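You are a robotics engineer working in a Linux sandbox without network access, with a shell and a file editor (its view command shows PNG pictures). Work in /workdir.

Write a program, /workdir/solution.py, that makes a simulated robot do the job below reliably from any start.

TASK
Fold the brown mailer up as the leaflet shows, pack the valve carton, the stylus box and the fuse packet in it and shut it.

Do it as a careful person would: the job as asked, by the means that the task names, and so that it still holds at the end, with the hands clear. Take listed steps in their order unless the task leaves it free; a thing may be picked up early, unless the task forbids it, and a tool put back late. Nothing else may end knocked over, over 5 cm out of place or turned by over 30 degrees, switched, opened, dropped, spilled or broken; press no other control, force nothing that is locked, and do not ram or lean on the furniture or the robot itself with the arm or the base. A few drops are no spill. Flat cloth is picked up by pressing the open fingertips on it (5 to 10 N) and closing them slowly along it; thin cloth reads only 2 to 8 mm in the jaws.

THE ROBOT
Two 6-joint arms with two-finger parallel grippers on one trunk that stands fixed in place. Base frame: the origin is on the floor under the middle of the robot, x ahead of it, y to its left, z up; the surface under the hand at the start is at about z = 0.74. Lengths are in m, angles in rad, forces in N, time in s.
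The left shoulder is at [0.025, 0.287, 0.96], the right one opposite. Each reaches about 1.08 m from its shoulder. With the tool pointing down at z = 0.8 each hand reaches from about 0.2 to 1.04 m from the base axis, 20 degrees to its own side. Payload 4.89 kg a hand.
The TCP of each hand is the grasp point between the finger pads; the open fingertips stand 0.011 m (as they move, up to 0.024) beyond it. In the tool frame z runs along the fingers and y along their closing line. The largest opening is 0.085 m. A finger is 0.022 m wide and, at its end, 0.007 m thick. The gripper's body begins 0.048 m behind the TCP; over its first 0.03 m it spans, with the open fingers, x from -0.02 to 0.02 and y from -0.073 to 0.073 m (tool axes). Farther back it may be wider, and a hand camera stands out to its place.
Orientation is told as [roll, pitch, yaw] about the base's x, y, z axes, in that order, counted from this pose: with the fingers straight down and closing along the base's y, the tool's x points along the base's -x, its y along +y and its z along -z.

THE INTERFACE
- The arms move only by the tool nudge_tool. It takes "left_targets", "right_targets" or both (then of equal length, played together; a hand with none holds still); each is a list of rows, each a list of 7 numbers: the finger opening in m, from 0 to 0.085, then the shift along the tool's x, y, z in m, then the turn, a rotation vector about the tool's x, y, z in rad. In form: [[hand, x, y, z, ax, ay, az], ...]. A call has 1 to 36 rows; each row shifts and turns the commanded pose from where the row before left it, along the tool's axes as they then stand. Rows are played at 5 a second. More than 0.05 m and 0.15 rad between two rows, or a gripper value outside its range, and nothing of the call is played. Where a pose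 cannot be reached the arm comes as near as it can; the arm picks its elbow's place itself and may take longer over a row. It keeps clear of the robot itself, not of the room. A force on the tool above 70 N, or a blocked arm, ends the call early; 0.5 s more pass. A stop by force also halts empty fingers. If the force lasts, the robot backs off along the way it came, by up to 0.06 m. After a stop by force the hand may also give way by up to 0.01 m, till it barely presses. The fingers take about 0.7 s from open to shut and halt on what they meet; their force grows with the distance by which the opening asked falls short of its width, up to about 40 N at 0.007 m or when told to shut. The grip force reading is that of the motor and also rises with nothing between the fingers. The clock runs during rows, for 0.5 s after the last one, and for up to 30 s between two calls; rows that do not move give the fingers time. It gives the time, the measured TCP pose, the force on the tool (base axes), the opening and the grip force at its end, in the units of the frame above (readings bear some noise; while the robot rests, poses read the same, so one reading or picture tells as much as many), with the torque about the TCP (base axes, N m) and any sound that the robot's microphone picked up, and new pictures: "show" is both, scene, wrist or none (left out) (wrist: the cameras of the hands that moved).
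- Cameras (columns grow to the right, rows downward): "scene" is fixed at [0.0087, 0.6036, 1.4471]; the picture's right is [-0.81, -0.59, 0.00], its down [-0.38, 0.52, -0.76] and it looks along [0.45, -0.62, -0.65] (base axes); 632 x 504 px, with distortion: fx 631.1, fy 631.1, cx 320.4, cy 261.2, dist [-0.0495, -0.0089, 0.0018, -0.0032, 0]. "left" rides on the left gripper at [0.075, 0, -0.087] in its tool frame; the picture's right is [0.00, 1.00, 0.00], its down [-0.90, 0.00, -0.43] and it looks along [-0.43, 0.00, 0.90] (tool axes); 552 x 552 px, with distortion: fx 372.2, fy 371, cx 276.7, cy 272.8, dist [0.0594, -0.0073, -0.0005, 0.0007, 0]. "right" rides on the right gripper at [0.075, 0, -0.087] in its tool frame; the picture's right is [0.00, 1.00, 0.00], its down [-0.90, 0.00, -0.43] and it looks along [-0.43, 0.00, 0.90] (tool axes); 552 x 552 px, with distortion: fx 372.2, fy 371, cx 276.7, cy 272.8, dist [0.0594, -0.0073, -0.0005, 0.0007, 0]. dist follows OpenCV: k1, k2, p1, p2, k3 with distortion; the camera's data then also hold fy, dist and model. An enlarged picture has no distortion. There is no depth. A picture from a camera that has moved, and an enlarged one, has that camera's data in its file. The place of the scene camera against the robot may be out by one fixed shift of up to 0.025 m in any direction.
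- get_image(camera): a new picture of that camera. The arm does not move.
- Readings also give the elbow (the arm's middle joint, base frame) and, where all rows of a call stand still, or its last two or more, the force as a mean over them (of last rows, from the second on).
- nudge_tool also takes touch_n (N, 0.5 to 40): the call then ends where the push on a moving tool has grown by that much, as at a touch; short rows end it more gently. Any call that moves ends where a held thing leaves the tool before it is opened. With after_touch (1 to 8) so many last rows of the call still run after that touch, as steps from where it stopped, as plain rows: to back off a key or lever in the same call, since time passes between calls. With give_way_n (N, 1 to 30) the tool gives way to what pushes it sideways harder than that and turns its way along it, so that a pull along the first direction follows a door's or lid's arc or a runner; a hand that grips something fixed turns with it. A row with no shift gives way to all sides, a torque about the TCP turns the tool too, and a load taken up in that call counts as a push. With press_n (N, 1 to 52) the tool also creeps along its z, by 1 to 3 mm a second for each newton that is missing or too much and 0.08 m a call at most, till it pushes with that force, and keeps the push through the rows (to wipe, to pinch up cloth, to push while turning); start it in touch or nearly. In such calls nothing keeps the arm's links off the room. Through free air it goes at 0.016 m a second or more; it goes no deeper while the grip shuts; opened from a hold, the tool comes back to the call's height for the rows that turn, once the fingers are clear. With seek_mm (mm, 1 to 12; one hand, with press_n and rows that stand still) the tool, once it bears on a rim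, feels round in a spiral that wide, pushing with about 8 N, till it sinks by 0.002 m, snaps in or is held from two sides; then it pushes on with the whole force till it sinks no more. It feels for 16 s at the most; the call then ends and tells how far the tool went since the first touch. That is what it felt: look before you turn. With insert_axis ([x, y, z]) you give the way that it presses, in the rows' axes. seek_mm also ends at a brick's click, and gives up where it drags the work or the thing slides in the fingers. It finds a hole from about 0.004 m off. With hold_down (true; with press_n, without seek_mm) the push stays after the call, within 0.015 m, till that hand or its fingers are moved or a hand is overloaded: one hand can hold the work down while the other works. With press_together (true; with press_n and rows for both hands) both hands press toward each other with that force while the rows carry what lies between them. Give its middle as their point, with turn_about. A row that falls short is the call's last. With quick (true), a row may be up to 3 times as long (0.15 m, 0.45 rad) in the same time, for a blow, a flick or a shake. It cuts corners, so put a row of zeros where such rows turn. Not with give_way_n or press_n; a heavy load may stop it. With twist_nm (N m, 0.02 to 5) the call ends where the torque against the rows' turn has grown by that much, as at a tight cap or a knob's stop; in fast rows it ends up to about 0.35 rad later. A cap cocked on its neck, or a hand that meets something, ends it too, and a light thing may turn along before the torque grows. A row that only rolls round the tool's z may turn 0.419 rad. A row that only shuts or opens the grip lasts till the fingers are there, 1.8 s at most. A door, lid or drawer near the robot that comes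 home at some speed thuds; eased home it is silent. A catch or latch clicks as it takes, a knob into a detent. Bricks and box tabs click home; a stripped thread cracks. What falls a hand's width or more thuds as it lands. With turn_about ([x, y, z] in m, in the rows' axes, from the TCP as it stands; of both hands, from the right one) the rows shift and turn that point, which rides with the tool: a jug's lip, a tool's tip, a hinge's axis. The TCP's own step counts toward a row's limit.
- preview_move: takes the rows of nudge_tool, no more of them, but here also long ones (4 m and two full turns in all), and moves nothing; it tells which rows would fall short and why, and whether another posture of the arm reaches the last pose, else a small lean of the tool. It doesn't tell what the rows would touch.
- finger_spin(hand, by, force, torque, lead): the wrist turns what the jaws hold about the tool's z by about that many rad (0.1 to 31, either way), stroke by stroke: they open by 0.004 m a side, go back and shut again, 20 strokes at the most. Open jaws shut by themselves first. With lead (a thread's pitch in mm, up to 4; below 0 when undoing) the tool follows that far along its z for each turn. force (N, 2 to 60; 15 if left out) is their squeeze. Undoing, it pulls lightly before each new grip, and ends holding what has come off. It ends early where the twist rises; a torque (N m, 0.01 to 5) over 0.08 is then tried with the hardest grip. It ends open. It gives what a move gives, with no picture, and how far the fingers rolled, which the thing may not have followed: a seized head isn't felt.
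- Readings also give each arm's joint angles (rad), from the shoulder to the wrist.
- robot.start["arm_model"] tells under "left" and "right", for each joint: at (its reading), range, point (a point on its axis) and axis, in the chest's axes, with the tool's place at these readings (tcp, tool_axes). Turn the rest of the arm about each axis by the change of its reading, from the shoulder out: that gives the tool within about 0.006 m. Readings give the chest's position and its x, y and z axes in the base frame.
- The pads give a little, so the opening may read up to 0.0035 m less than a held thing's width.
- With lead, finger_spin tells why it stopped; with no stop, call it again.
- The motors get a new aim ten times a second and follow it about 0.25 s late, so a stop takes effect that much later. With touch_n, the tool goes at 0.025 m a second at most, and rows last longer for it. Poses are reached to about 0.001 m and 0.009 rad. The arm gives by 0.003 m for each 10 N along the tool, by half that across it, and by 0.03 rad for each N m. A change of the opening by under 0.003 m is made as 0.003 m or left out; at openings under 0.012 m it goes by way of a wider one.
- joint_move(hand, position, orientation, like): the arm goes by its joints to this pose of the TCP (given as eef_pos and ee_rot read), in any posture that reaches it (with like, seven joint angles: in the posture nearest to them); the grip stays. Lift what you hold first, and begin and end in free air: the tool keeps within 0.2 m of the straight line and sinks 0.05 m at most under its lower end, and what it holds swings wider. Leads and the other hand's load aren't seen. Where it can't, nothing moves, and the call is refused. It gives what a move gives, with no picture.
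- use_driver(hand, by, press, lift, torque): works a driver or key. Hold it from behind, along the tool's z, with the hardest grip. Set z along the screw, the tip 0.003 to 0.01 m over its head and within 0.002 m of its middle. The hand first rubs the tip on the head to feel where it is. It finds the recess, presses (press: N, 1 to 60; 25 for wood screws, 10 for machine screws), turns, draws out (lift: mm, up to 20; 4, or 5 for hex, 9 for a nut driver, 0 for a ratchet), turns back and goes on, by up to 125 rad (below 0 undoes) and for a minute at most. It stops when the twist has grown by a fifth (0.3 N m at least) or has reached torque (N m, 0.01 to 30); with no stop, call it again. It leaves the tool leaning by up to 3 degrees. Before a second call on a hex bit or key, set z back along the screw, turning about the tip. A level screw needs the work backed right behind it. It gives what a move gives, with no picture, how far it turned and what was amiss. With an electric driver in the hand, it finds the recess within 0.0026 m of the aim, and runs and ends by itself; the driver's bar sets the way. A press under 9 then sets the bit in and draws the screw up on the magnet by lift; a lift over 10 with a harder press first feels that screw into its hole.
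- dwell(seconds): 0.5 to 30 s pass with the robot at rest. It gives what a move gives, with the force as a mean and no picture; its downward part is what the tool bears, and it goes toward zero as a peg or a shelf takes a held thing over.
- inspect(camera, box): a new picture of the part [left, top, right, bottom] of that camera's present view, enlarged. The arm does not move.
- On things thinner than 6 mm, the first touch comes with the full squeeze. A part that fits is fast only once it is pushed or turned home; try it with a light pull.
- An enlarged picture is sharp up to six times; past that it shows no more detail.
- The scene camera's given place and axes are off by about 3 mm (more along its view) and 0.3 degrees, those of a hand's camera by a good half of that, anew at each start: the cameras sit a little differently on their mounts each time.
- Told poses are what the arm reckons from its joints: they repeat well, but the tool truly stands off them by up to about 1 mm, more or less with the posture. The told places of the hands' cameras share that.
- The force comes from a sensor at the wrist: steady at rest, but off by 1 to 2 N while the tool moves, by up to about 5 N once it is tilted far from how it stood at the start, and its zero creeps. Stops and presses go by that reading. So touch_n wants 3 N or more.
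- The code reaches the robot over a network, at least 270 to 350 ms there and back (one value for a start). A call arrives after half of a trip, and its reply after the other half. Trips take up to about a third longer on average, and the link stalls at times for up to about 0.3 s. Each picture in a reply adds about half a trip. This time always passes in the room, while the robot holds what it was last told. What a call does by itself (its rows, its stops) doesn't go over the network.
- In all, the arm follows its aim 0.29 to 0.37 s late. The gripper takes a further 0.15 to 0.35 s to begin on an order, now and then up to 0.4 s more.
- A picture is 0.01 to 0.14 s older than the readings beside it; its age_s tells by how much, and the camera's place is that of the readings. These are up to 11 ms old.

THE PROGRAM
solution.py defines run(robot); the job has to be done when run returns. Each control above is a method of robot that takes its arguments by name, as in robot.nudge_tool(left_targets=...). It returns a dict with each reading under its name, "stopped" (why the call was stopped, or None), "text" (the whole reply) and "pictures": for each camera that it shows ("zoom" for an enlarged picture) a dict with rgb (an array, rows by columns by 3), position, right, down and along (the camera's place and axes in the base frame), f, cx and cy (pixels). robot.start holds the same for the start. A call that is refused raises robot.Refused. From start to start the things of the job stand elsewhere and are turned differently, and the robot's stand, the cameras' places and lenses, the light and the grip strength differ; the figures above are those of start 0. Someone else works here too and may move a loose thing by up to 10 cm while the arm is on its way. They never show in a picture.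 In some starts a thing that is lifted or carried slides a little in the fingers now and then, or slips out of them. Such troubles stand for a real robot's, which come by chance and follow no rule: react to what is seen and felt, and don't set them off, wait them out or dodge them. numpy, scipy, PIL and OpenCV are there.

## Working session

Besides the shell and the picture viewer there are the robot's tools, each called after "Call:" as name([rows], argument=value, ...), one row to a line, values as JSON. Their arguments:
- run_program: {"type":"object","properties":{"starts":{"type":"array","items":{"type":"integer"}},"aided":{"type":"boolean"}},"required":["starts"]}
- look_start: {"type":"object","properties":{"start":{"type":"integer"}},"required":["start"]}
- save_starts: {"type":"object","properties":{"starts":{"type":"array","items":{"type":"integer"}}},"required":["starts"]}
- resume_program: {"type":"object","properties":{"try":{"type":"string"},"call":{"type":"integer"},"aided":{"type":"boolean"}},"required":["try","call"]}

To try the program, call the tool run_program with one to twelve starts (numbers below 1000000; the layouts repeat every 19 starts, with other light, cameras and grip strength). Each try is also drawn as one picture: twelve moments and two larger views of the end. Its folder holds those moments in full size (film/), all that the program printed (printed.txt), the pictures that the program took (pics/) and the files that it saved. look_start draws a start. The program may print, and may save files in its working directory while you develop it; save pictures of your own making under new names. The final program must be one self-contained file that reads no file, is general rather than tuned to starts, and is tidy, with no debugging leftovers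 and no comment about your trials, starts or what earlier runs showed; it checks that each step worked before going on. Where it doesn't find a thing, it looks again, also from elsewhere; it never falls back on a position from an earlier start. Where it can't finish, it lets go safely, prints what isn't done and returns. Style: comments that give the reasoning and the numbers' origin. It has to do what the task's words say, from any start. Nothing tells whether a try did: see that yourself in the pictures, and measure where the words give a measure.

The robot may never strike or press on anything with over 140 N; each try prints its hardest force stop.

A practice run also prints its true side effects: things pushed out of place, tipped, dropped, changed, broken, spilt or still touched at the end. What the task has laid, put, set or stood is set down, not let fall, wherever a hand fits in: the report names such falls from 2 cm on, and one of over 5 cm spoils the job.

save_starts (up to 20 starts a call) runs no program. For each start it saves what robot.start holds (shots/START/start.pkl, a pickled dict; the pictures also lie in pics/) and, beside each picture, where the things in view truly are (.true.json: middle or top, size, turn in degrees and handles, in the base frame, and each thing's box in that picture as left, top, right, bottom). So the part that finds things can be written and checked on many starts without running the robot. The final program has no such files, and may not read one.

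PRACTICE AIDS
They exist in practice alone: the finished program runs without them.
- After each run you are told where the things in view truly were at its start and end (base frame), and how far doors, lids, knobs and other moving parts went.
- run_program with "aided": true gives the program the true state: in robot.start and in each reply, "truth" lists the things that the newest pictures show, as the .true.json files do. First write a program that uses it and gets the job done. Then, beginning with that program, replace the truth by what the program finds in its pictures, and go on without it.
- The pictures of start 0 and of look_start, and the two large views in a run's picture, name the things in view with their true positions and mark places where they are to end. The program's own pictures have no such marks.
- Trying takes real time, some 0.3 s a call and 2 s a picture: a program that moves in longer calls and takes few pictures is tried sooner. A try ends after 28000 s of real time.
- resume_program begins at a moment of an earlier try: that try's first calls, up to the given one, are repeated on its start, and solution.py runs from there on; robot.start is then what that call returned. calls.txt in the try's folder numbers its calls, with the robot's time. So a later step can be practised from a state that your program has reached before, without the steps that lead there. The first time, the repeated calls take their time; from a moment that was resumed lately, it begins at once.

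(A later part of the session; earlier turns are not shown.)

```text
truly, at the start (base frame, m): brown mailer middle [0.605, 0.038, 0.741], turned -126.0 degrees; valve carton middle [0.763, 0.254, 0.752], turned -176.0 degrees; brown mailer inside top [0.608, 0.036, 0.743], turned -126.0 degrees; stylus box middle [0.845, -0.244, 0.749], turned -2.0 degrees; fuse packet middle [0.651, -0.273, 0.748], turned -12.0 degrees; brown mailer right lid wing middle [0.677, -0.134, 0.741], turned to 0.0 degrees (shut 90.0, open 0.0); brown mailer right back ear middle [0.606, -0.095, 0.741], turned to 0.0 degrees (shut 90.0, open 0.0); brown mailer left front ear middle [0.603, 0.172, 0.741], turned to -0.0 degrees (shut 90.0, open 0.0); brown mailer tuck flap middle [0.795, -0.098, 0.741], turned to -0.0 degrees (shut 90.0, open 0.0); brown mailer right inner wall middle [0.499, -0.109, 0.741], turned to -0.0 degrees (shut 90.0, open 0.0); brown mailer lid middle [0.734, -0.054, 0.741], turned to -0.0 degrees (shut 90.0, open 0.0); brown mailer right wall top middle [0.517, -0.083, 0.741], turned to -0.0 degrees (shut 90.0, open 0.0); brown mailer left inner wall middle [0.71, 0.186, 0.741], turned to -0.0 degrees (shut 90.0, open 0.0); brown mailer left wall top middle [0.692, 0.16, 0.741], turned to -0.0 degrees (shut 90.0, open 0.0); brown mailer left outer wall middle [0.673, 0.134, 0.741], turned to -0.0 degrees (shut 90.0, open 0.0); brown mailer right outer wall middle [0.536, -0.057, 0.741], turned to -0.0 degrees (shut 90.0, open 0.0)
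truly, at the end (base frame, m): brown mailer left wall top middle [0.613, 0.087, 0.799], turned to 92.5 degrees (shut 90.0, open 0.0); brown mailer right wall top middle [0.617, -0.084, 0.799], turned to 93.8 degrees (shut 90.0, open 0.0); brown mailer left outer wall middle [0.613, 0.09, 0.771], turned to 89.5 degrees (shut 90.0, open 0.0); brown mailer right front ear middle [0.587, -0.084, 0.769], turned to 89.4 degrees (shut 90.0, open 0.0); brown mailer left lid wing middle [0.615, 0.078, 0.776], turned to 91.9 degrees (shut 90.0, open 0.0); brown mailer right outer wall middle [0.617, -0.087, 0.771], turned to 89.5 degrees (shut 90.0, open 0.0); brown mailer right lid wing middle [0.618, -0.075, 0.776], turned to 91.8 degrees (shut 90.0, open 0.0); brown mailer right inner wall middle [0.617, -0.08, 0.771], turned to 85.5 degrees (shut 90.0, open 0.0); brown mailer front wall middle [0.563, 0.0, 0.77], turned to 89.2 degrees (shut 90.0, open 0.0); brown mailer lid middle [0.615, 0.001, 0.797], turned to 91.4 degrees (shut 90.0, open 0.0); brown mailer tuck flap middle [0.566, 0.0, 0.769], turned to 88.2 degrees (shut 90.0, open 0.0)
truly, parts that move: brown mailer right lid wing turns from 90 (shut) to 0 (open) degrees: 0 at the start, 0 to 172 on the way, 91.8 at the end; brown mailer right back ear turns from 90 (shut) to 0 (open) degrees: 0 at the start, -37 to 158.2 on the way, 89.5 at the end; brown mailer left front ear turns from 90 (shut) to 0 (open) degrees: -0 at the start, -20 to 162.8 on the way, 89.4 at the end; brown mailer tuck flap turns from 90 (shut) to 0 (open) degrees: -0 at the start, -2.9 to 110.2 on the way, 88.2 at the end; brown mailer right inner wall turns from 90 (shut) to 0 (open) degrees: -0 at the start, -0 to 100 on the way,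 85.5 at the end; brown mailer lid turns from 90 (shut) to 0 (open) degrees: -0 at the start, -9.1 to 91.4 on the way, 91.4 at the end; brown mailer right wall top turns from 90 (shut) to 0 (open) degrees: -0 at the start, -0 to 98.1 on the way, 93.8 at the end; brown mailer left inner wall turns from 90 (shut) to 0 (open) degrees: -0 at the start, -0 to 99.9 on the way, 86.8 at the end
done 345

start 2005: the program ran to its end; ended at 1263 s after 362 calls; force stops 0; side effects: none; picture: runs/071_start2005/film.png
truly, at the start (base frame, m): brown mailer middle [0.489, 0.022, 0.741], turned -127.0 degrees; valve carton middle [0.562, 0.316, 0.752], turned -151.0 degrees; brown mailer inside top [0.492, 0.019, 0.743], turned -127.0 degrees; stylus box middle [0.721, -0.353, 0.749], turned 15.0 degrees; fuse packet middle [0.801, -0.218, 0.748], turned -170.0 degrees; brown mailer left front ear middle [0.49, 0.155, 0.741], turned to -0.0 degrees (shut 90.0, open 0.0); brown mailer left wall top middle [0.579, 0.141, 0.741], turned to -0.0 degrees (shut 90.0, open 0.0); brown mailer left inner wall middle [0.598, 0.166, 0.741], turned to -0.0 degrees (shut 90.0, open 0.0); brown mailer left outer wall middle [0.559, 0.115, 0.741], turned to -0.0 degrees (shut 90.0, open 0.0); brown mailer front wall middle [0.425, 0.07, 0.741], turned to 0.0 degrees (shut 90.0, open 0.0); brown mailer left back ear middle [0.616, 0.06, 0.741], turned to 0.0 degrees (shut 90.0, open 0.0); brown mailer right lid wing middle [0.557, -0.153, 0.741], turned to 0.0 degrees (shut 90.0, open 0.0); brown mailer back wall middle [0.553, -0.027, 0.741], turned to -0.0 degrees (shut 90.0, open 0.0); brown mailer tuck flap middle [0.676, -0.12, 0.741], turned to -0.0 degrees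 (shut 90.0, open 0.0); brown mailer left lid wing middle [0.675, 0.004, 0.741], turned to 0.0 degrees (shut 90.0, open 0.0); brown mailer right front ear middle [0.361, -0.017, 0.741], turned to -0.0 degrees (shut 90.0, open 0.0)
truly, at the end (base frame, m): brown mailer middle [0.511, -0.001, 0.741], turned -89.0 degrees; brown mailer left wall top middle [0.509, 0.084, 0.799], turned to 91.9 degrees (shut 90.0, open 0.0); brown mailer right wall top middle [0.513, -0.086, 0.799], turned to 92.5 degrees (shut 90.0, open 0.0); brown mailer left outer wall middle [0.508, 0.087, 0.771], turned to 89.5 degrees (shut 90.0, open 0.0); brown mailer left lid wing middle [0.51, 0.075, 0.776], turned to 91.5 degrees (shut 90.0, open 0.0); brown mailer right outer wall middle [0.513, -0.09, 0.771], turned to 89.5 degrees (shut 90.0, open 0.0); brown mailer right lid wing middle [0.514, -0.078, 0.776], turned to 91.4 degrees (shut 90.0, open 0.0); brown mailer right inner wall middle [0.513, -0.083, 0.771], turned to 86.8 degrees (shut 90.0, open 0.0); brown mailer lid middle [0.511, -0.001, 0.797], turned to 91.4 degrees (shut 90.0, open 0.0); brown mailer front wall middle [0.459, -0.003, 0.77], turned to 89.2 degrees (shut 90.0, open 0.0); brown mailer back wall middle [0.562, 0.0, 0.771], turned to 91.2 degrees (shut 90.0, open 0.0)
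truly, parts that move: brown mailer left front ear turns from 90 (shut) to 0 (open) degrees: -0 at the start, -22.7 to 164 on the way, 89.4 at the end; brown mailer left wall top turns from 90 (shut) to 0 (open) degrees: -0 at the start, -1.2 to 98.1 on the way, 91.9 at the end; brown mailer left inner wall turns from 90 (shut) to 0 (open) degrees: -0 at the start, -0 to 100.2 on the way, 87.4 at the end; brown mailer left outer wall turns from 90 (shut) to 0 (open) degrees: -0 at the start, -0.1 to 90.5 on the way, 89.5 at the end; brown mailer front wall turns from 90 (shut) to 0 (open) degrees: 0 at the start, -0.1 to 146.2 on the way, 89.2 at the end; brown mailer left back ear turns from 90 (shut) to 0 (open) degrees: 0 at the start, -30 to 161.8 on the way, 89.5 at the end; brown mailer right lid wing turns from 90 (shut) to 0 (open) degrees: 0 at the start, 0 to 172 on the way, 91.4 at the end; brown mailer back wall turns from 90 (shut) to 0 (open) degrees: -0 at the start, -0.1 to 148.7 on the way, 91.2 at the end
done 360

start 2006: the program ran to its end; ended at 1256 s after 355 calls; force stops 0; side effects: none; picture: runs/071_start2006/film.png
truly, at the start (base frame, m): brown mailer middle [0.54, -0.103, 0.741], turned -121.0 degrees; valve carton middle [0.736, 0.123, 0.752], turned -53.0 degrees; brown mailer inside top [0.543, -0.105, 0.743], turned -121.0 degrees; stylus box middle [0.762, -0.325, 0.749], turned 107.0 degrees; fuse packet middle [0.545, -0.307, 0.748], turned -74.0 degrees; brown mailer right lid wing middle [0.625, -0.27, 0.741], turned to 0.0 degrees (shut 90.0, open 0.0); brown mailer left front ear middle [0.528, 0.03, 0.741], turned to -0.0 degrees (shut 90.0, open 0.0); brown mailer left wall top middle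 [0.618, 0.025, 0.741], turned to -0.0 degrees (shut 90.0, open 0.0); brown mailer left inner wall middle [0.634, 0.052, 0.741], turned to -0.0 degrees (shut 90.0, open 0.0); brown mailer left outer wall middle [0.601, -0.002, 0.741], turned to -0.0 degrees (shut 90.0, open 0.0); brown mailer right back ear middle [0.552, -0.236, 0.741], turned to 0.0 degrees (shut 90.0, open 0.0); brown mailer tuck flap middle [0.74, -0.225, 0.741], turned to -0.0 degrees (shut 90.0, open 0.0); brown mailer front wall middle [0.471, -0.061, 0.741], turned to 0.0 degrees (shut 90.0, open 0.0); brown mailer lid middle [0.676, -0.186, 0.741], turned to -0.0 degrees (shut 90.0, open 0.0); brown mailer left back ear middle [0.663, -0.052, 0.741], turned to 0.0 degrees (shut 90.0, open 0.0); brown mailer right inner wall middle [0.446, -0.258, 0.741], turned to -0.0 degrees (shut 90.0, open 0.0)
truly, at the end (base frame, m): brown mailer middle [0.568, -0.003, 0.741], turned -91.0 degrees; brown mailer left wall top middle [0.569, 0.082, 0.799], turned to 92.0 degrees (shut 90.0, open 0.0); brown mailer right wall top middle [0.567, -0.088, 0.799], turned to 93.9 degrees (shut 90.0, open 0.0); brown mailer left outer wall middle [0.57, 0.085, 0.771], turned to 89.5 degrees (shut 90.0, open 0.0); brown mailer left lid wing middle [0.57, 0.073, 0.776], turned to 91.8 degrees (shut 90.0, open 0.0); brown mailer right outer wall middle [0.567, -0.092, 0.771], turned to 89.5 degrees (shut 90.0, open 0.0); brown mailer right lid wing middle [0.568, -0.079, 0.776], turned to 91.8 degrees (shut 90.0, open 0.0); brown mailer right inner wall middle [0.567, -0.085, 0.771], turned to 85.4 degrees (shut 90.0, open 0.0); brown mailer lid middle [0.569, -0.003, 0.797], turned to 91.4 degrees (shut 90.0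, open 0.0); brown mailer front wall middle [0.516, -0.002, 0.77], turned to 89.2 degrees (shut 90.0, open 0.0); brown mailer back wall middle [0.619, -0.004, 0.771], turned to 91.2 degrees (shut 90.0, open 0.0)
truly, parts that move: brown mailer right lid wing turns from 90 (shut) to 0 (open) degrees: 0 at the start, 0 to 172 on the way, 91.8 at the end; brown mailer left front ear turns from 90 (shut) to 0 (open) degrees: -0 at the start, -24.8 to 163.1 on the way, 89.4 at the end; brown mailer left wall top turns from 90 (shut) to 0 (open) degrees: -0 at the start, -1.1 to 98.4 on the way, 92 at the end; brown mailer left inner wall turns from 90 (shut) to 0 (open) degrees: -0 at the start, -0 to 110.6 on the way, 87.3 at the end; brown mailer left outer wall turns from 90 (shut) to 0 (open) degrees: -0 at the start, -0.2 to 90.5 on the way, 89.5 at the end; brown mailer right back ear turns from 90 (shut) to 0 (open) degrees: 0 at the start, -29.3 to 159.7 on the way, 89.5 at the end; brown mailer tuck flap turns from 90 (shut) to 0 (open) degrees: -0 at the start, -3.6 to 112.8 on the way, 88.2 at the end; brown mailer front wall turns from 90 (shut) to 0 (open) degrees: 0 at the start, 0 to 147 on the way, 89.2 at the end
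done 353

start 2007: the program ran to its end; ended at 1330 s after 381 calls; force stops 0; side effects: none; picture: runs/071_start2007/film.png
truly, at the start (base frame, m): brown mailer middle [0.411, -0.024, 0.741], turned -92.0 degrees; valve carton middle [0.623, 0.198, 0.752], turned 164.0 degrees; brown mailer inside top [0.415, -0.024, 0.743], turned -92.0 degrees; stylus box middle [0.527, -0.221, 0.749], turned -169.0 degrees; fuse packet middle [0.425, -0.3, 0.748], turned 42.0 degrees; brown mailer left lid wing middle [0.575, 0.068, 0.741], turned to 0.0 degrees (shut 90.0, open 0.0); brown mailer left back ear middle [0.494, 0.08, 0.741], turned to 0.0 degrees (shut 90.0, open 0.0); mailer leaflet middle [0.827, 0.032, 0.873], turned -82.0 degrees; brown mailer left inner wall middle [0.418, 0.157, 0.741], turned to -0.0 degrees (shut 90.0, open 0.0); brown mailer left wall top middle [0.417, 0.125, 0.741], turned to -0.0 degrees (shut 90.0, open 0.0); brown mailer tuck flap middle [0.646, -0.033, 0.741], turned to -0.0 degrees (shut 90.0, open 0.0); brown mailer lid middle [0.571, -0.03, 0.741], turned to -0.0 degrees (shut 90.0, open 0.0); brown mailer left outer wall middle [0.416, 0.093, 0.741], turned to -0.0 degrees (shut 90.0, open 0.0); brown mailer right inner wall middle [0.405, -0.206, 0.741], turned to -0.0 degrees (shut 90.0, open 0.0); brown mailer back wall middle [0.492, -0.027, 0.741], turned to -0.0 degrees (shut 90.0, open 0.0); brown mailer right wall top middle [0.406, -0.174, 0.741], turned to -0.0 degrees (shut 90.0, open 0.0)
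truly, at the end (base frame, m): brown mailer middle [0.469, 0.04, 0.741], turned -89.0 degrees; brown mailer left wall top middle [0.468, 0.125, 0.799], turned to 93.4 degrees (shut 90.0, open 0.0); brown mailer left outer wall middle [0.468, 0.128, 0.771], turned to 89.5 degrees (shut 90.0, open 0.0); brown mailer left lid wing middle [0.469, 0.116, 0.776], turned to 92.3 degrees (shut 90.0, open 0.0); brown mailer left inner wall middle [0.468, 0.121, 0.771], turned to 85.9 degrees (shut 90.0, open 0.0); brown mailer lid middle [0.469, 0.04, 0.797], turned to 91.3 degrees (shut 90.0, open 0.0); brown mailer right wall top middle [0.47, -0.046, 0.799], turned to 92.2 degrees (shut 90.0, open 0.0); brown mailer front wall middle [0.417, 0.039, 0.77], turned to 89.2 degrees (shut 90.0, open 0.0); brown mailer tuck flap middle [0.42, 0.039, 0.769], turned to 88.2 degrees (shut 90.0, open 0.0); brown mailer right outer wall middle [0.47, -0.049, 0.771], turned to 89.5 degrees (shut 90.0, open 0.0); brown mailer back wall middle [0.519, 0.04, 0.771], turned to 91.2 degrees (shut 90.0, open 0.0); brown mailer right lid wing middle [0.47, -0.037, 0.776], turned to 92.1 degrees (shut 90.0, open 0.0); brown mailer right inner wall middle [0.469, -0.042, 0.771], turned to 87.1 degrees (shut 90.0, open 0.0)
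truly, parts that move: brown mailer left lid wing turns from 90 (shut) to 0 (open) degrees: 0 at the start, -1.5 to 172 on the way, 92.3 at the end; brown mailer left back ear turns from 90 (shut) to 0 (open) degrees: 0 at the start, -34 to 162.9 on the way, 89.5 at the end; brown mailer left inner wall turns from 90 (shut) to 0 (open) degrees: -0 at the start, -0 to 100.2 on the way, 85.9 at the end; brown mailer left wall top turns from 90 (shut) to 0 (open) degrees: -0 at the start, -1.2 to 98.2 on the way, 93.4 at the end; brown mailer tuck flap turns from 90 (shut) to 0 (open) degrees: -0 at the start, -3.6 to 114.3 on the way, 88.2 at the end; brown mailer lid turns from 90 (shut) to 0 (open) degrees: -0 at the start, -10.4 to 91.4 on the way, 91.3 at the end; brown mailer left outer wall turns from 90 (shut) to 0 (open) degrees: -0 at the start, -0.1 to 90.5 on the way, 89.5 at the end; brown mailer right inner wall turns from 90 (shut) to 0 (open) degrees: -0 at the start, -0 to 102.1 on the way, 87.1 at the end
done 379

start 2008: the program ran to its end; ended at 1281 s after 359 calls; force stops 0; side effects: none; picture: runs/071_start2008/film.png
truly, at the start (base frame, m): brown mailer middle [0.471, -0.025, 0.741], turned -106.0 degrees; valve carton middle [0.604, 0.297, 0.752], turned -168.0 degrees; brown mailer inside top [0.475, -0.026, 0.743], turned -106.0 degrees; stylus box middle [0.697, -0.204, 0.749], turned 142.0 degrees; fuse packet middle [0.508, -0.308, 0.748], turned 38.0 degrees; brown mailer left inner wall middle [0.52, 0.15, 0.741], turned to -0.0 degrees (shut 90.0, open 0.0); brown mailer left wall top middle [0.512, 0.119, 0.741], turned to -0.0 degrees (shut 90.0, open 0.0); brown mailer right lid wing middle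 [0.599, -0.163, 0.741], turned to 0.0 degrees (shut 90.0, open 0.0); brown mailer left outer wall middle [0.503, 0.088, 0.741], turned to -0.0 degrees (shut 90.0, open 0.0); brown mailer right back ear middle [0.518, -0.15, 0.741], turned to 0.0 degrees (shut 90.0, open 0.0); brown mailer left back ear middle [0.576, 0.057, 0.741], turned to 0.0 degrees (shut 90.0, open 0.0); brown mailer right inner wall middle [0.422, -0.2, 0.741], turned to -0.0 degrees (shut 90.0, open 0.0); brown mailer left front ear middle [0.424, 0.1, 0.741], turned to -0.0 degrees (shut 90.0, open 0.0); brown mailer right wall top middle [0.431, -0.169, 0.741], turned to -0.0 degrees (shut 90.0, open 0.0); brown mailer left lid wing middle [0.652, 0.026, 0.741], turned to 0.0 degrees (shut 90.0, open 0.0); brown mailer right outer wall middle [0.44, -0.138, 0.741], turned to -0.0 degrees (shut 90.0, open 0.0)
truly, at the end (base frame, m): brown mailer middle [0.508, -0.007, 0.741], turned -88.0 degrees; brown mailer left wall top middle [0.504, 0.078, 0.799], turned to 91.7 degrees (shut 90.0, open 0.0); brown mailer right wall top middle [0.511, -0.092, 0.799], turned to 94.1 degrees (shut 90.0, open 0.0); brown mailer left outer wall middle [0.504, 0.082, 0.771], turned to 89.5 degrees (shut 90.0, open 0.0); brown mailer right outer wall middle [0.511, -0.095, 0.771], turned to 89.5 degrees (shut 90.0, open 0.0); brown mailer left lid wing middle [0.505, 0.069, 0.776], turned to 91.7 degrees (shut 90.0, open 0.0); brown mailer left inner wall middle [0.504, 0.074, 0.771], turned to 87.5 degrees (shut 90.0, open 0.0); brown mailer right lid wing middle [0.512, -0.083, 0.776], turned to 92.4 degrees (shut 90.0, open 0.0); brown mailer right inner wall middle [0.511, -0.088, 0.771], turned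 to 85.2 degrees (shut 90.0, open 0.0); brown mailer lid middle [0.508, -0.007, 0.797], turned to 91.4 degrees (shut 90.0, open 0.0); brown mailer front wall middle [0.456, -0.009, 0.77], turned to 89.2 degrees (shut 90.0, open 0.0); brown mailer back wall middle [0.558, -0.005, 0.771], turned to 91.2 degrees (shut 90.0, open 0.0)
truly, parts that move: brown mailer left inner wall turns from 90 (shut) to 0 (open) degrees: -0 at the start, -0 to 109.7 on the way, 87.5 at the end; brown mailer left wall top turns from 90 (shut) to 0 (open) degrees: -0 at the start, -1.1 to 98.2 on the way, 91.7 at the end; brown mailer right lid wing turns from 90 (shut) to 0 (open) degrees: 0 at the start, 0 to 172 on the way, 92.4 at the end; brown mailer left outer wall turns from 90 (shut) to 0 (open) degrees: -0 at the start, -0.1 to 90.5 on the way, 89.5 at the end; brown mailer right back ear turns from 90 (shut) to 0 (open) degrees: 0 at the start, -31.8 to 158.8 on the way, 89.5 at the end; brown mailer left back ear turns from 90 (shut) to 0 (open) degrees: 0 at the start, -31.8 to 161.5 on the way, 89.5 at the end; brown mailer right inner wall turns from 90 (shut) to 0 (open) degrees: -0 at the start, -0.1 to 110.2 on the way, 85.2 at the end; brown mailer left front ear turns from 90 (shut) to 0 (open) degrees: -0 at the start, -18 to 162.2 on the way, 89.4 at the end
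done 357

start 2009: the program ran to its end; ended at 1307 s after 373 calls; force stops 0; side effects: none; picture: runs/071_start2009/film.png
truly, at the start (base frame, m): brown mailer middle [0.417, -0.084, 0.741], turned -115.0 degrees; valve carton middle [0.636, 0.332, 0.752], turned 72.0 degrees; brown mailer inside top [0.421, -0.086, 0.743], turned -115.0 degrees; stylus box middle [0.504, -0.334, 0.749], turned -114.0 degrees; fuse packet middle [0.578, -0.347, 0.748], turned -54.0 degrees; brown mailer right lid wing middle [0.521, -0.24, 0.741], turned to 0.0 degrees (shut 90.0, open 0.0); mailer leaflet middle [0.891, 0.1, 0.873], turned -102.0 degrees; brown mailer tuck flap middle [0.63, -0.183, 0.741], turned to -0.0 degrees (shut 90.0, open 0.0); brown mailer right back ear middle [0.444, -0.215, 0.741], turned to 0.0 degrees (shut 90.0, open 0.0); brown mailer lid middle [0.562, -0.151, 0.741], turned to -0.0 degrees (shut 90.0, open 0.0); brown mailer left inner wall middle [0.494, 0.08, 0.741], turned to -0.0 degrees (shut 90.0, open 0.0); brown mailer left back ear middle [0.534, -0.02, 0.741], turned to 0.0 degrees (shut 90.0, open 0.0); brown mailer left wall top middle [0.48, 0.052, 0.741], turned to -0.0 degrees (shut 90.0, open 0.0); brown mailer left lid wing middle [0.603, -0.062, 0.741], turned to 0.0 degrees (shut 90.0, open 0.0); brown mailer left outer wall middle [0.467, 0.023, 0.741], turned to -0.0 degrees (shut 90.0, open 0.0); brown mailer back wall middle [0.49, -0.118, 0.741], turned to -0.0 degrees (shut 90.0, open 0.0)
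truly, at the end (base frame, m): brown mailer middle [0.485, -0.021, 0.741], turned -91.0 degrees; brown mailer right wall top middle [0.483, -0.107, 0.799], turned to 94.1 degrees (shut 90.0, open 0.0); brown mailer left wall top middle [0.487, 0.064, 0.799], turned to 93.5 degrees (shut 90.0, open 0.0); brown mailer right outer wall middle [0.483, -0.11, 0.771], turned to 89.5 degrees (shut 90.0, open 0.0); brown mailer right lid wing middle [0.484, -0.098, 0.776], turned to 92.2 degrees (shut 90.0, open 0.0); brown mailer right inner wall middle [0.483, -0.103, 0.771], turned to 85.1 degrees (shut 90.0, open 0.0); brown mailer left outer wall middle [0.487, 0.067, 0.771], turned to 89.5 degrees (shut 90.0, open 0.0); brown mailer left lid wing middle [0.487, 0.055, 0.776], turned to 92.2 degrees (shut 90.0, open 0.0); brown mailer lid middle [0.485, -0.021, 0.797], turned to 91.4 degrees (shut 90.0, open 0.0); brown mailer front wall middle [0.433, -0.02, 0.77], turned to 89.2 degrees (shut 90.0, open 0.0); brown mailer back wall middle [0.536, -0.022, 0.771], turned to 91.2 degrees (shut 90.0, open 0.0)
truly, parts that move: brown mailer right lid wing turns from 90 (shut) to 0 (open) degrees: 0 at the start, 0 to 172 on the way, 92.2 at the end; brown mailer tuck flap turns from 90 (shut) to 0 (open) degrees: -0 at the start, -2.3 to 111.5 on the way, 88.2 at the end; brown mailer right back ear turns from 90 (shut) to 0 (open) degrees: 0 at the start, -34.6 to 157.7 on the way, 89.5 at the end; brown mailer lid turns from 90 (shut) to 0 (open) degrees: -0 at the start, -9.8 to 91.4 on the way, 91.4 at the end; brown mailer left inner wall turns from 90 (shut) to 0 (open) degrees: -0 at the start, -0 to 104.1 on the way, 85.8 at the end; brown mailer left back ear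 turns from 90 (shut) to 0 (open) degrees: 0 at the start, -34.6 to 164.4 on the way, 89.5 at the end; brown mailer left wall top turns from 90 (shut) to 0 (open) degrees: -0 at the start, -1.2 to 98.2 on the way, 93.5 at the end; brown mailer left lid wing turns from 90 (shut) to 0 (open) degrees: 0 at the start, -1.5 to 172 on the way, 92.2 at the end
done 371

start 2010: the program ran to its end; ended at 1403 s after 400 calls; force stops 2, the hardest at 70 N; side effects: none; picture: runs/071_start2010/film.png
truly, at the start (base frame, m): brown mailer middle [0.319, 0.042, 0.741], turned -105.0 degrees; valve carton middle [0.48, 0.341, 0.752], turned -127.0 degrees; brown mailer inside top [0.323, 0.041, 0.743], turned -105.0 degrees; stylus box middle [0.558, -0.199, 0.749], turned 36.0 degrees; fuse packet middle [0.359, -0.194, 0.748], turned 159.0 degrees; mailer leaflet middle [0.774, -0.069, 0.873], turned -93.0 degrees; brown mailer left lid wing middle [0.499, 0.096, 0.741], turned to 0.0 degrees (shut 90.0, open 0.0); brown mailer left back ear middle [0.423, 0.125, 0.741], turned to 0.0 degrees (shut 90.0, open 0.0); brown mailer left inner wall middle [0.366, 0.217, 0.741], turned to -0.0 degrees (shut 90.0, open 0.0); brown mailer left wall top middle [0.358, 0.187, 0.741], turned to -0.0 degrees (shut 90.0, open 0.0); brown mailer tuck flap middle [0.546, -0.019, 0.741], turned to -0.0 degrees (shut 90.0, open 0.0); brown mailer left outer wall middle [0.349, 0.156, 0.741], turned to -0.0 degrees (shut 90.0, open 0.0); brown mailer lid middle [0.473, 0.001, 0.741], turned to -0.0 degrees (shut 90.0, open 0.0); brown mailer back wall middle [0.397, 0.021, 0.741], turned to -0.0 degrees (shut 90.0, open 0.0); brown mailer right lid wing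 middle [0.448, -0.094, 0.741], turned to 0.0 degrees (shut 90.0, open 0.0)
truly, at the end (base frame, m): brown mailer left wall top middle [0.467, 0.087, 0.799], turned to 93.5 degrees (shut 90.0, open 0.0); brown mailer right wall top middle [0.476, -0.084, 0.799], turned to 92.5 degrees (shut 90.0, open 0.0); brown mailer left outer wall middle [0.467, 0.09, 0.771], turned to 89.5 degrees (shut 90.0, open 0.0); brown mailer left lid wing middle [0.468, 0.078, 0.776], turned to 91.9 degrees (shut 90.0, open 0.0); brown mailer right outer wall middle [0.476, -0.087, 0.771], turned to 89.5 degrees (shut 90.0, open 0.0); brown mailer right lid wing middle [0.476, -0.075, 0.776], turned to 91.4 degrees (shut 90.0, open 0.0); brown mailer right inner wall middle [0.476, -0.08, 0.771], turned to 86.8 degrees (shut 90.0, open 0.0); brown mailer lid middle [0.472, 0.001, 0.797], turned to 91.5 degrees (shut 90.0, open 0.0); brown mailer front wall middle [0.419, -0.001, 0.77], turned to 89.3 degrees (shut 90.0, open 0.0); brown mailer back wall middle [0.522, 0.004, 0.771], turned to 91.1 degrees (shut 90.0, open 0.0)
truly, parts that move: brown mailer left lid wing turns from 90 (shut) to 0 (open) degrees: 0 at the start, -1.5 to 172 on the way, 91.9 at the end; brown mailer left back ear turns from 90 (shut) to 0 (open) degrees: 0 at the start, -37 to 162.9 on the way, 89.5 at the end; brown mailer left inner wall turns from 90 (shut) to 0 (open) degrees: -0 at the start, -0 to 99.4 on the way, 85.7 at the end; brown mailer left wall top turns from 90 (shut) to 0 (open) degrees: -0 at the start, -1.2 to 98.2 on the way, 93.5 at the end; brown mailer tuck flap turns from 90 (shut) to 0 (open) degrees: -0 at the start, -3.1 to 109.6 on the way, 88.1 at the end; brown mailer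 left outer wall turns from 90 (shut) to 0 (open) degrees: -0 at the start, -0.1 to 90.5 on the way, 89.5 at the end; brown mailer lid turns from 90 (shut) to 0 (open) degrees: -0 at the start, -8.8 to 91.5 on the way, 91.5 at the end; brown mailer back wall turns from 90 (shut) to 0 (open) degrees: -0 at the start, -0.1 to 150.3 on the way, 91.1 at the end
done 398

start 2011: the program ran to its end; ended at 1219 s after 353 calls; force stops 0; side effects: none; picture: runs/071_start2011/film.png
truly, at the start (base frame, m): brown mailer middle [0.492, -0.049, 0.741], turned -97.0 degrees; valve carton middle [0.576, 0.289, 0.752], turned 174.0 degrees; brown mailer inside top [0.496, -0.05, 0.743], turned -97.0 degrees; stylus box middle [0.785, -0.185, 0.749], turned -177.0 degrees; fuse packet middle [0.621, -0.353, 0.748], turned 12.0 degrees; brown mailer left inner wall middle [0.512, 0.131, 0.741], turned to -0.0 degrees (shut 90.0, open 0.0); brown mailer right inner wall middle [0.471, -0.23, 0.741], turned to -0.0 degrees (shut 90.0, open 0.0); brown mailer left wall top middle [0.509, 0.099, 0.741], turned to -0.0 degrees (shut 90.0, open 0.0); brown mailer right wall top middle [0.475, -0.198, 0.741], turned to -0.0 degrees (shut 90.0, open 0.0); brown mailer left outer wall middle [0.505, 0.067, 0.741], turned to -0.0 degrees (shut 90.0, open 0.0); brown mailer right back ear middle [0.558, -0.165, 0.741], turned to 0.0 degrees (shut 90.0, open 0.0); brown mailer left back ear middle [0.582, 0.048, 0.741], turned to 0.0 degrees (shut 90.0, open 0.0); brown mailer right outer wall middle [0.478, -0.166, 0.741], turned to -0.0 degrees (shut 90.0, open 0.0); brown mailer right lid wing middle [0.639, -0.165, 0.741], turned to 0.0 degrees (shut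 90.0, open 0.0); brown mailer left front ear middle [0.425, 0.066, 0.741], turned to -0.0 degrees (shut 90.0, open 0.0); brown mailer left lid wing middle [0.662, 0.03, 0.741], turned to 0.0 degrees (shut 90.0, open 0.0)
truly, at the end (base frame, m): brown mailer middle [0.547, 0.0, 0.741], turned -86.0 degrees; brown mailer left wall top middle [0.54, 0.085, 0.799], turned to 92.7 degrees (shut 90.0, open 0.0); brown mailer right wall top middle [0.553, -0.085, 0.799], turned to 92.7 degrees (shut 90.0, open 0.0); brown mailer left outer wall middle [0.54, 0.088, 0.771], turned to 89.5 degrees (shut 90.0, open 0.0); brown mailer left lid wing middle [0.542, 0.076, 0.776], turned to 91.4 degrees (shut 90.0, open 0.0); brown mailer left inner wall middle [0.541, 0.081, 0.771], turned to 86.6 degrees (shut 90.0, open 0.0); brown mailer right outer wall middle [0.553, -0.089, 0.771], turned to 89.5 degrees (shut 90.0, open 0.0); brown mailer right lid wing middle [0.553, -0.076, 0.776], turned to 91.5 degrees (shut 90.0, open 0.0); brown mailer right inner wall middle [0.553, -0.081, 0.771], turned to 86.6 degrees (shut 90.0, open 0.0); brown mailer lid middle [0.547, 0.0, 0.797], turned to 91.4 degrees (shut 90.0, open 0.0); brown mailer front wall middle [0.495, -0.004, 0.77], turned to 89.2 degrees (shut 90.0, open 0.0); brown mailer back wall middle [0.597, 0.003, 0.771], turned to 91.2 degrees (shut 90.0, open 0.0)
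truly, parts that move: brown mailer left inner wall turns from 90 (shut) to 0 (open) degrees: -0 at the start, -0 to 99.9 on the way, 86.6 at the end; brown mailer right inner wall turns from 90 (shut) to 0 (open) degrees: -0 at the start, -0.1 to 102.7 on the way, 86.6 at the end; brown mailer left wall top turns from 90 (shut) to 0 (open) degrees: -0 at the start, -1.2 to 98.2 on the way, 92.7 at the end; brown mailer right wall top turns from 90 (shut) to 0 (open) degrees: -0 at the start, -0 to 98.4 on the way, 92.7 at the end; brown mailer left outer wall turns from 90 (shut) to 0 (open) degrees: -0 at the start, -0.1 to 90.5 on the way, 89.5 at the end; brown mailer right back ear turns from 90 (shut) to 0 (open) degrees: 0 at the start, -32.3 to 157.1 on the way, 89.5 at the end; brown mailer left back ear turns from 90 (shut) to 0 (open) degrees: 0 at the start, -32.3 to 162.2 on the way, 89.5 at the end; brown mailer right outer wall turns from 90 (shut) to 0 (open) degrees: -0 at the start, -0 to 90.4 on the way, 89.5 at the end
done 351

start 2012: the program ran to its end; ended at 1248 s after 346 calls; force stops 0; side effects: none; picture: runs/071_start2012/film.png
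truly, at the start (base frame, m): brown mailer middle [0.468, -0.125, 0.741], turned -96.0 degrees; valve carton middle [0.57, 0.135, 0.752], turned -40.0 degrees; brown mailer inside top [0.472, -0.125, 0.743], turned -96.0 degrees; stylus box middle [0.582, -0.343, 0.749], turned -31.0 degrees; fuse packet middle [0.438, -0.414, 0.748], turned -152.0 degrees; brown mailer right inner wall middle [0.449, -0.305, 0.741], turned to -0.0 degrees (shut 90.0, open 0.0); brown mailer right wall top middle [0.452, -0.274, 0.741], turned to -0.0 degrees (shut 90.0, open 0.0); brown mailer right back ear middle [0.535, -0.24, 0.741], turned to 0.0 degrees (shut 90.0, open 0.0); brown mailer right outer wall middle [0.456, -0.242, 0.741], turned to -0.0 degrees (shut 90.0, open 0.0); brown mailer right lid wing middle [0.616, -0.24, 0.741], turned to 0.0 degrees (shut 90.0, open 0.0); brown mailer left back ear middle [0.559, -0.027, 0.741], turned to 0.0 degrees (shut 90.0, open 0.0); brown mailer left inner wall middle [0.488, 0.055, 0.741], turned to -0.0 degrees (shut 90.0, open 0.0); brown mailer left wall top middle [0.485, 0.024, 0.741], turned to -0.0 degrees (shut 90.0, open 0.0); brown mailer left outer wall middle [0.481, -0.008, 0.741], turned to -0.0 degrees (shut 90.0, open 0.0); brown mailer left lid wing middle [0.638, -0.045, 0.741], turned to 0.0 degrees (shut 90.0, open 0.0); brown mailer right front ear middle [0.378, -0.223, 0.741], turned to -0.0 degrees (shut 90.0, open 0.0)
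truly, at the end (base frame, m): brown mailer left wall top middle [0.464, 0.081, 0.799], turned to 91.8 degrees (shut 90.0, open 0.0); brown mailer right wall top middle [0.469, -0.089, 0.799], turned to 94.0 degrees (shut 90.0, open 0.0); brown mailer left outer wall middle [0.464, 0.085, 0.771], turned to 89.5 degrees (shut 90.0, open 0.0); brown mailer left lid wing middle [0.465, 0.072, 0.776], turned to 92.1 degrees (shut 90.0, open 0.0); brown mailer right outer wall middle [0.469, -0.092, 0.771], turned to 89.5 degrees (shut 90.0, open 0.0); brown mailer right lid wing middle [0.47, -0.08, 0.776], turned to 92.4 degrees (shut 90.0, open 0.0); brown mailer right inner wall middle [0.469, -0.085, 0.771], turned to 85.3 degrees (shut 90.0, open 0.0); brown mailer lid middle [0.467, -0.004, 0.797], turned to 91.4 degrees (shut 90.0, open 0.0); brown mailer front wall middle [0.415, -0.006, 0.77], turned to 89.2 degrees (shut 90.0, open 0.0); brown mailer tuck flap middle [0.418, -0.005, 0.77], turned to 88.2 degrees (shut 90.0, open 0.0); brown mailer back wall middle [0.517, -0.002, 0.771], turned to 91.2 degrees (shut 90.0, open 0.0)
truly, parts that move: brown mailer right inner wall turns from 90 (shut) to 0 (open) degrees: -0 at the start, -0 to 110.5 on the way, 85.3 at the end; brown mailer right wall top turns from 90 (shut) to 0 (open) degrees: -0 at the start, -0 to 98.3 on the way, 94 at the end; brown mailer right back ear turns from 90 (shut) to 0 (open) degrees: 0 at the start, -34.7 to 158.6 on the way, 89.5 at the end; brown mailer right outer wall turns from 90 (shut) to 0 (open) degrees: -0 at the start, -0 to 90.5 on the way, 89.5 at the end; brown mailer right lid wing turns from 90 (shut) to 0 (open) degrees: 0 at the start, 0 to 172 on the way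, 92.4 at the end; brown mailer left back ear turns from 90 (shut) to 0 (open) degrees: 0 at the start, -34.7 to 159.6 on the way, 89.5 at the end; brown mailer left inner wall turns from 90 (shut) to 0 (open) degrees: -0 at the start, -0 to 102.2 on the way, 87.5 at the end; brown mailer left wall top turns from 90 (shut) to 0 (open) degrees: -0 at the start, -1.1 to 98.2 on the way, 91.8 at the end
done 344
```

```bash
cd /workdir; grep -H "STOP\|STUCK\|REACH\|LEANT\|CARRY\|JUMP\|UNSOUND\|thud\|FAILED\|None\|spot" runs/071_*/log.txt | cut -c10-170; for d in runs/071_*; do echo -n "${d: -4} "; grep -h " preload\|prise_front r" $d/log.txt | sed 's/.*preload/p/; s/.* f=/f=/' | cut -c1-30 | tr '\n' ' '; tail -1 $d/log.txt; done
```

```text
start2001/log.txt:[0] == prepare t=0 edge=None wall=None None
start2001/log.txt:[43]   JUMP valve [0.46, 0.251, 0.752] [0.51, 0.335, 0.752]
start2001/log.txt:[43]   spot valve (array([495., 311.]), 32, (72, 24, 24)) ([0.51, 0.335, 0.752], 33.0, 0)
start2002/log.txt:[0] == prepare t=0 edge=None wall=None None
start2002/log.txt:[3]   spot fuse  (array([ 583., -210.]), -88, (46, 38, 17)) ([0.588, -0.209, 0.748], 90.0, 0)
start2002/log.txt:[286] CARRY stopped in row 10 (right hand): the held thing left the tool; the commanded pose is now the measured one
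start2002/log.txt:[290]   packed stylu None (array([164.,   4.,   9.]), 0, 0)
start2002/log.txt:[291]   packed stylu None (array([164.,   4.,   9.]), 0, 0)
start2003/log.txt:[0] == prepare t=0 edge=None wall=None None
start2004/log.txt:[0] == prepare t=0 edge=None wall=None None
start2005/log.txt:[0] == prepare t=0 edge=None wall=None None
start2006/log.txt:[0] == prepare t=0 edge=None wall=None None
start2007/log.txt:[0] == prepare t=0 edge=None wall=None None
start2007/log.txt:[312]   JUMP fuse  [0.47, -0.15, 0.779] [0.47, -0.136, 0.748]
start2007/log.txt:[312] CARRY stopped in row 6 (right hand): the held thing left the tool; the commanded pose is now the measured one
start2007/log.txt:[316]   packed fuse  None (array([136.,  -4.,   8.]), -1, 0)
start2007/log.txt:[317]   packed fuse  None (array([136.,  -4.,   8.]), -1, 0)
start2008/log.txt:[0] == prepare t=0 edge=None wall=None None
start2009/log.txt:[0] == prepare t=0 edge=None wall=None None
start2009/log.txt:[262] CARRY stopped in row 12 (left hand): the held thing left the tool; the commanded pose is now the measured one
start2009/log.txt:[266]   packed valve None (array([-186.,   -2.,   12.]), 0, 0)
start2009/log.txt:[267]   packed valve None (array([-186.,   -2.,   12.]), 0, 0)
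start2010/log.txt:[0] == prepare t=0 edge=None wall=None None
start2010/log.txt:[21]   JUMP valve [0.48, 0.341, 0.752] [0.443, 0.391, 0.752]
start2010/log.txt:[21]   spot valve None ([0.443, 0.391, 0.752], -117.0, 0)
start2010/log.txt:[58] STOP stopped in row 16 (left hand): the force on the tool passed its limit at 70 N (the readings are from after the
start2010/log.txt:[61] STOP stopped in row 12 (left hand): the force on the tool passed its limit at 70 N (the readings are from after the
start2010/log.txt:[61] STUCK drag stopped in row 12 (left hand): the force on the to
start2010/log.txt:[316]   JUMP stylu [0.556, -0.389, 0.749] [0.537, -0.345, 0.749]
start2010/log.txt:[316] CARRY stopped in row 7 (right hand): the held thing left the tool; the commanded pose is now the measured one
start2010/log.txt:[320]   packed stylu None (array([350.,  58.,   9.]), -2, 0)
start2010/log.txt:[321]   packed stylu None (array([350.,  58.,   9.]), -2, 0)
start2010/log.txt:[321]   packed stylu None (array([350.,  58.,   9.]), -2, 0)
start2011/log.txt:[0] == prepare t=0 edge=None wall=None None
start2012/log.txt:[0] == prepare t=0 edge=None wall=None None
2001 p 4.5 [  0. -15.   6.] f=23(23) [353] DONE
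2002 p 7.4 [  1. -14.   6.] f=22(21) [374] DONE
2003 p 6.5 [ -2. -14.   6.] f=3(3) Rfe=-5(0) p 8.0 [ -3. -16.   4.] f=24(23) [362] DONE
2004 p 7.0 [  1. -12.   4.] f=23(22) [345] DONE
2005 p 5.4 [  1. -14.   6.] f=8(2) Lfe=55(0) p 7.9 [ -1. -16.   4.] f=24(23) [360] DONE
2006 p 6.3 [  2. -13.   4.] f=10(4) Lfe=35(0) Rfe=-5(0) p 7.3 [  1. -15.   2.] f=25(23) Lfe=8(0) Rfe=-4(0) [353] DONE
2007 p 5.9 [  1. -14.   3.] f=6(6) p 7.5 [  1. -16.   2.] f=23(22) [379] DONE
2008 p 7.8 [  0. -15.   4.] f=23(22) [357] DONE
2009 p 6.7 [ -1. -14.   4.] f=11(0) Lfe=41(0) Rfe=-7(0) p 6.5 [ -1. -13.   2.] f=23(22) Lfe=7(0) [371] DONE
2010 p 6.9 [  0. -11.   6.] f=9(8) Lfe=5(0) p 8.0 [ -1. -16.   2.] f=24(23) [398] DONE
2011 p 6.2 [ -0. -13.   3.] f=23(22) [351] DONE
2012 p 4.8 [  1. -13.   4.] f=10(8) p 7.3 [  0. -15.   2.] f=23(22) [344] DONE
```

```bash
cd /workdir; ls; ls dev; wc -l dev/n_*.py; cat dev/nmk.py; cat dev/ed.py
```

```text
__pycache__
cand_a.py
dev
dev_bak6
dev_bak7
dev_bak8
geo.py
pics
runs
shots
solution.py
start0
aid.py
base.py
box.py
cam.py
coll.py
collmm.py
dbg_ok_051.py
e1.py
e2.py
e3.py
e4.py
e5.py
ed.py
f1.py
f2.py
f3.py
g1.py
g2.py
g3.py
g4.py
h1.py
h2.py
h3.py
i1.py
i2.py
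i3.py
i4.py
j1.py
j2.py
j3.py
j4.py
j5.py
k1.py
k2.py
k3.py
lay.py
lib.py
lib_old.py
m1.py
mech_ok_041.py
mk.sh
model.py
n_dbg.py
n_geo.py
n_hook.py
n_job.py
n_moves.py
n_rig.py
n_see.py
n_things.py
nmk.py
noff.sh
o1.py
off.sh
p1.py
panels.py
rig.py
sum.py
t1.py
t_drop.py
t_flush.py
t_pinch.py
t_rake.py
t_spike.py
tile.py
tops.py
yel.py
   44 dev/n_dbg.py
  200 dev/n_geo.py
  137 dev/n_hook.py
  573 dev/n_job.py
  391 dev/n_moves.py
  127 dev/n_rig.py
  224 dev/n_see.py
  116 dev/n_things.py
 1812 total
"""nmk.py [clean] [until=STAGE] [from=runs/NNN/state_X.pkl]"""
import sys,base64,pickle,py_compile
a=dict(x.split('=') if '=' in x else (x,1) for x in sys.argv[1:])
src=''.join(open(f'/workdir/dev/n_{n}.py').read() for n in 'geo see things rig moves job'.split())
if 'clean' not in a:
    st=open(a['from'],'rb').read() if 'from' in a else None
    n=pickle.loads(st)['n'] if st else 0
    if st: print('resume at call',n)
    src+=open('/workdir/dev/n_dbg.py').read()+f"\nSTATE={st and base64.b64encode(st)!r}\nN0={n}\nUNTIL={a.get('until')!r}\nSTEPWISE={a.get('step','none').split(',')!r}\n"+open('/workdir/dev/n_hook.py').read()
if 'test' in a: src+=open(a['test']).read()
open('/workdir/solution.py','w').write(src); py_compile.compile('/workdir/solution.py',doraise=True)
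def sub(f,a,b,end=None):
    f='/workdir/dev/n_'+f+'.py'; s=open(f).read()
    if end:
        i=s.index(a); j=s.index(end,i+1); s=s[:i]+b+s[j:]
    else:
        assert a in s,a; s=s.replace(a,b)
    open(f,'w').write(s)
```

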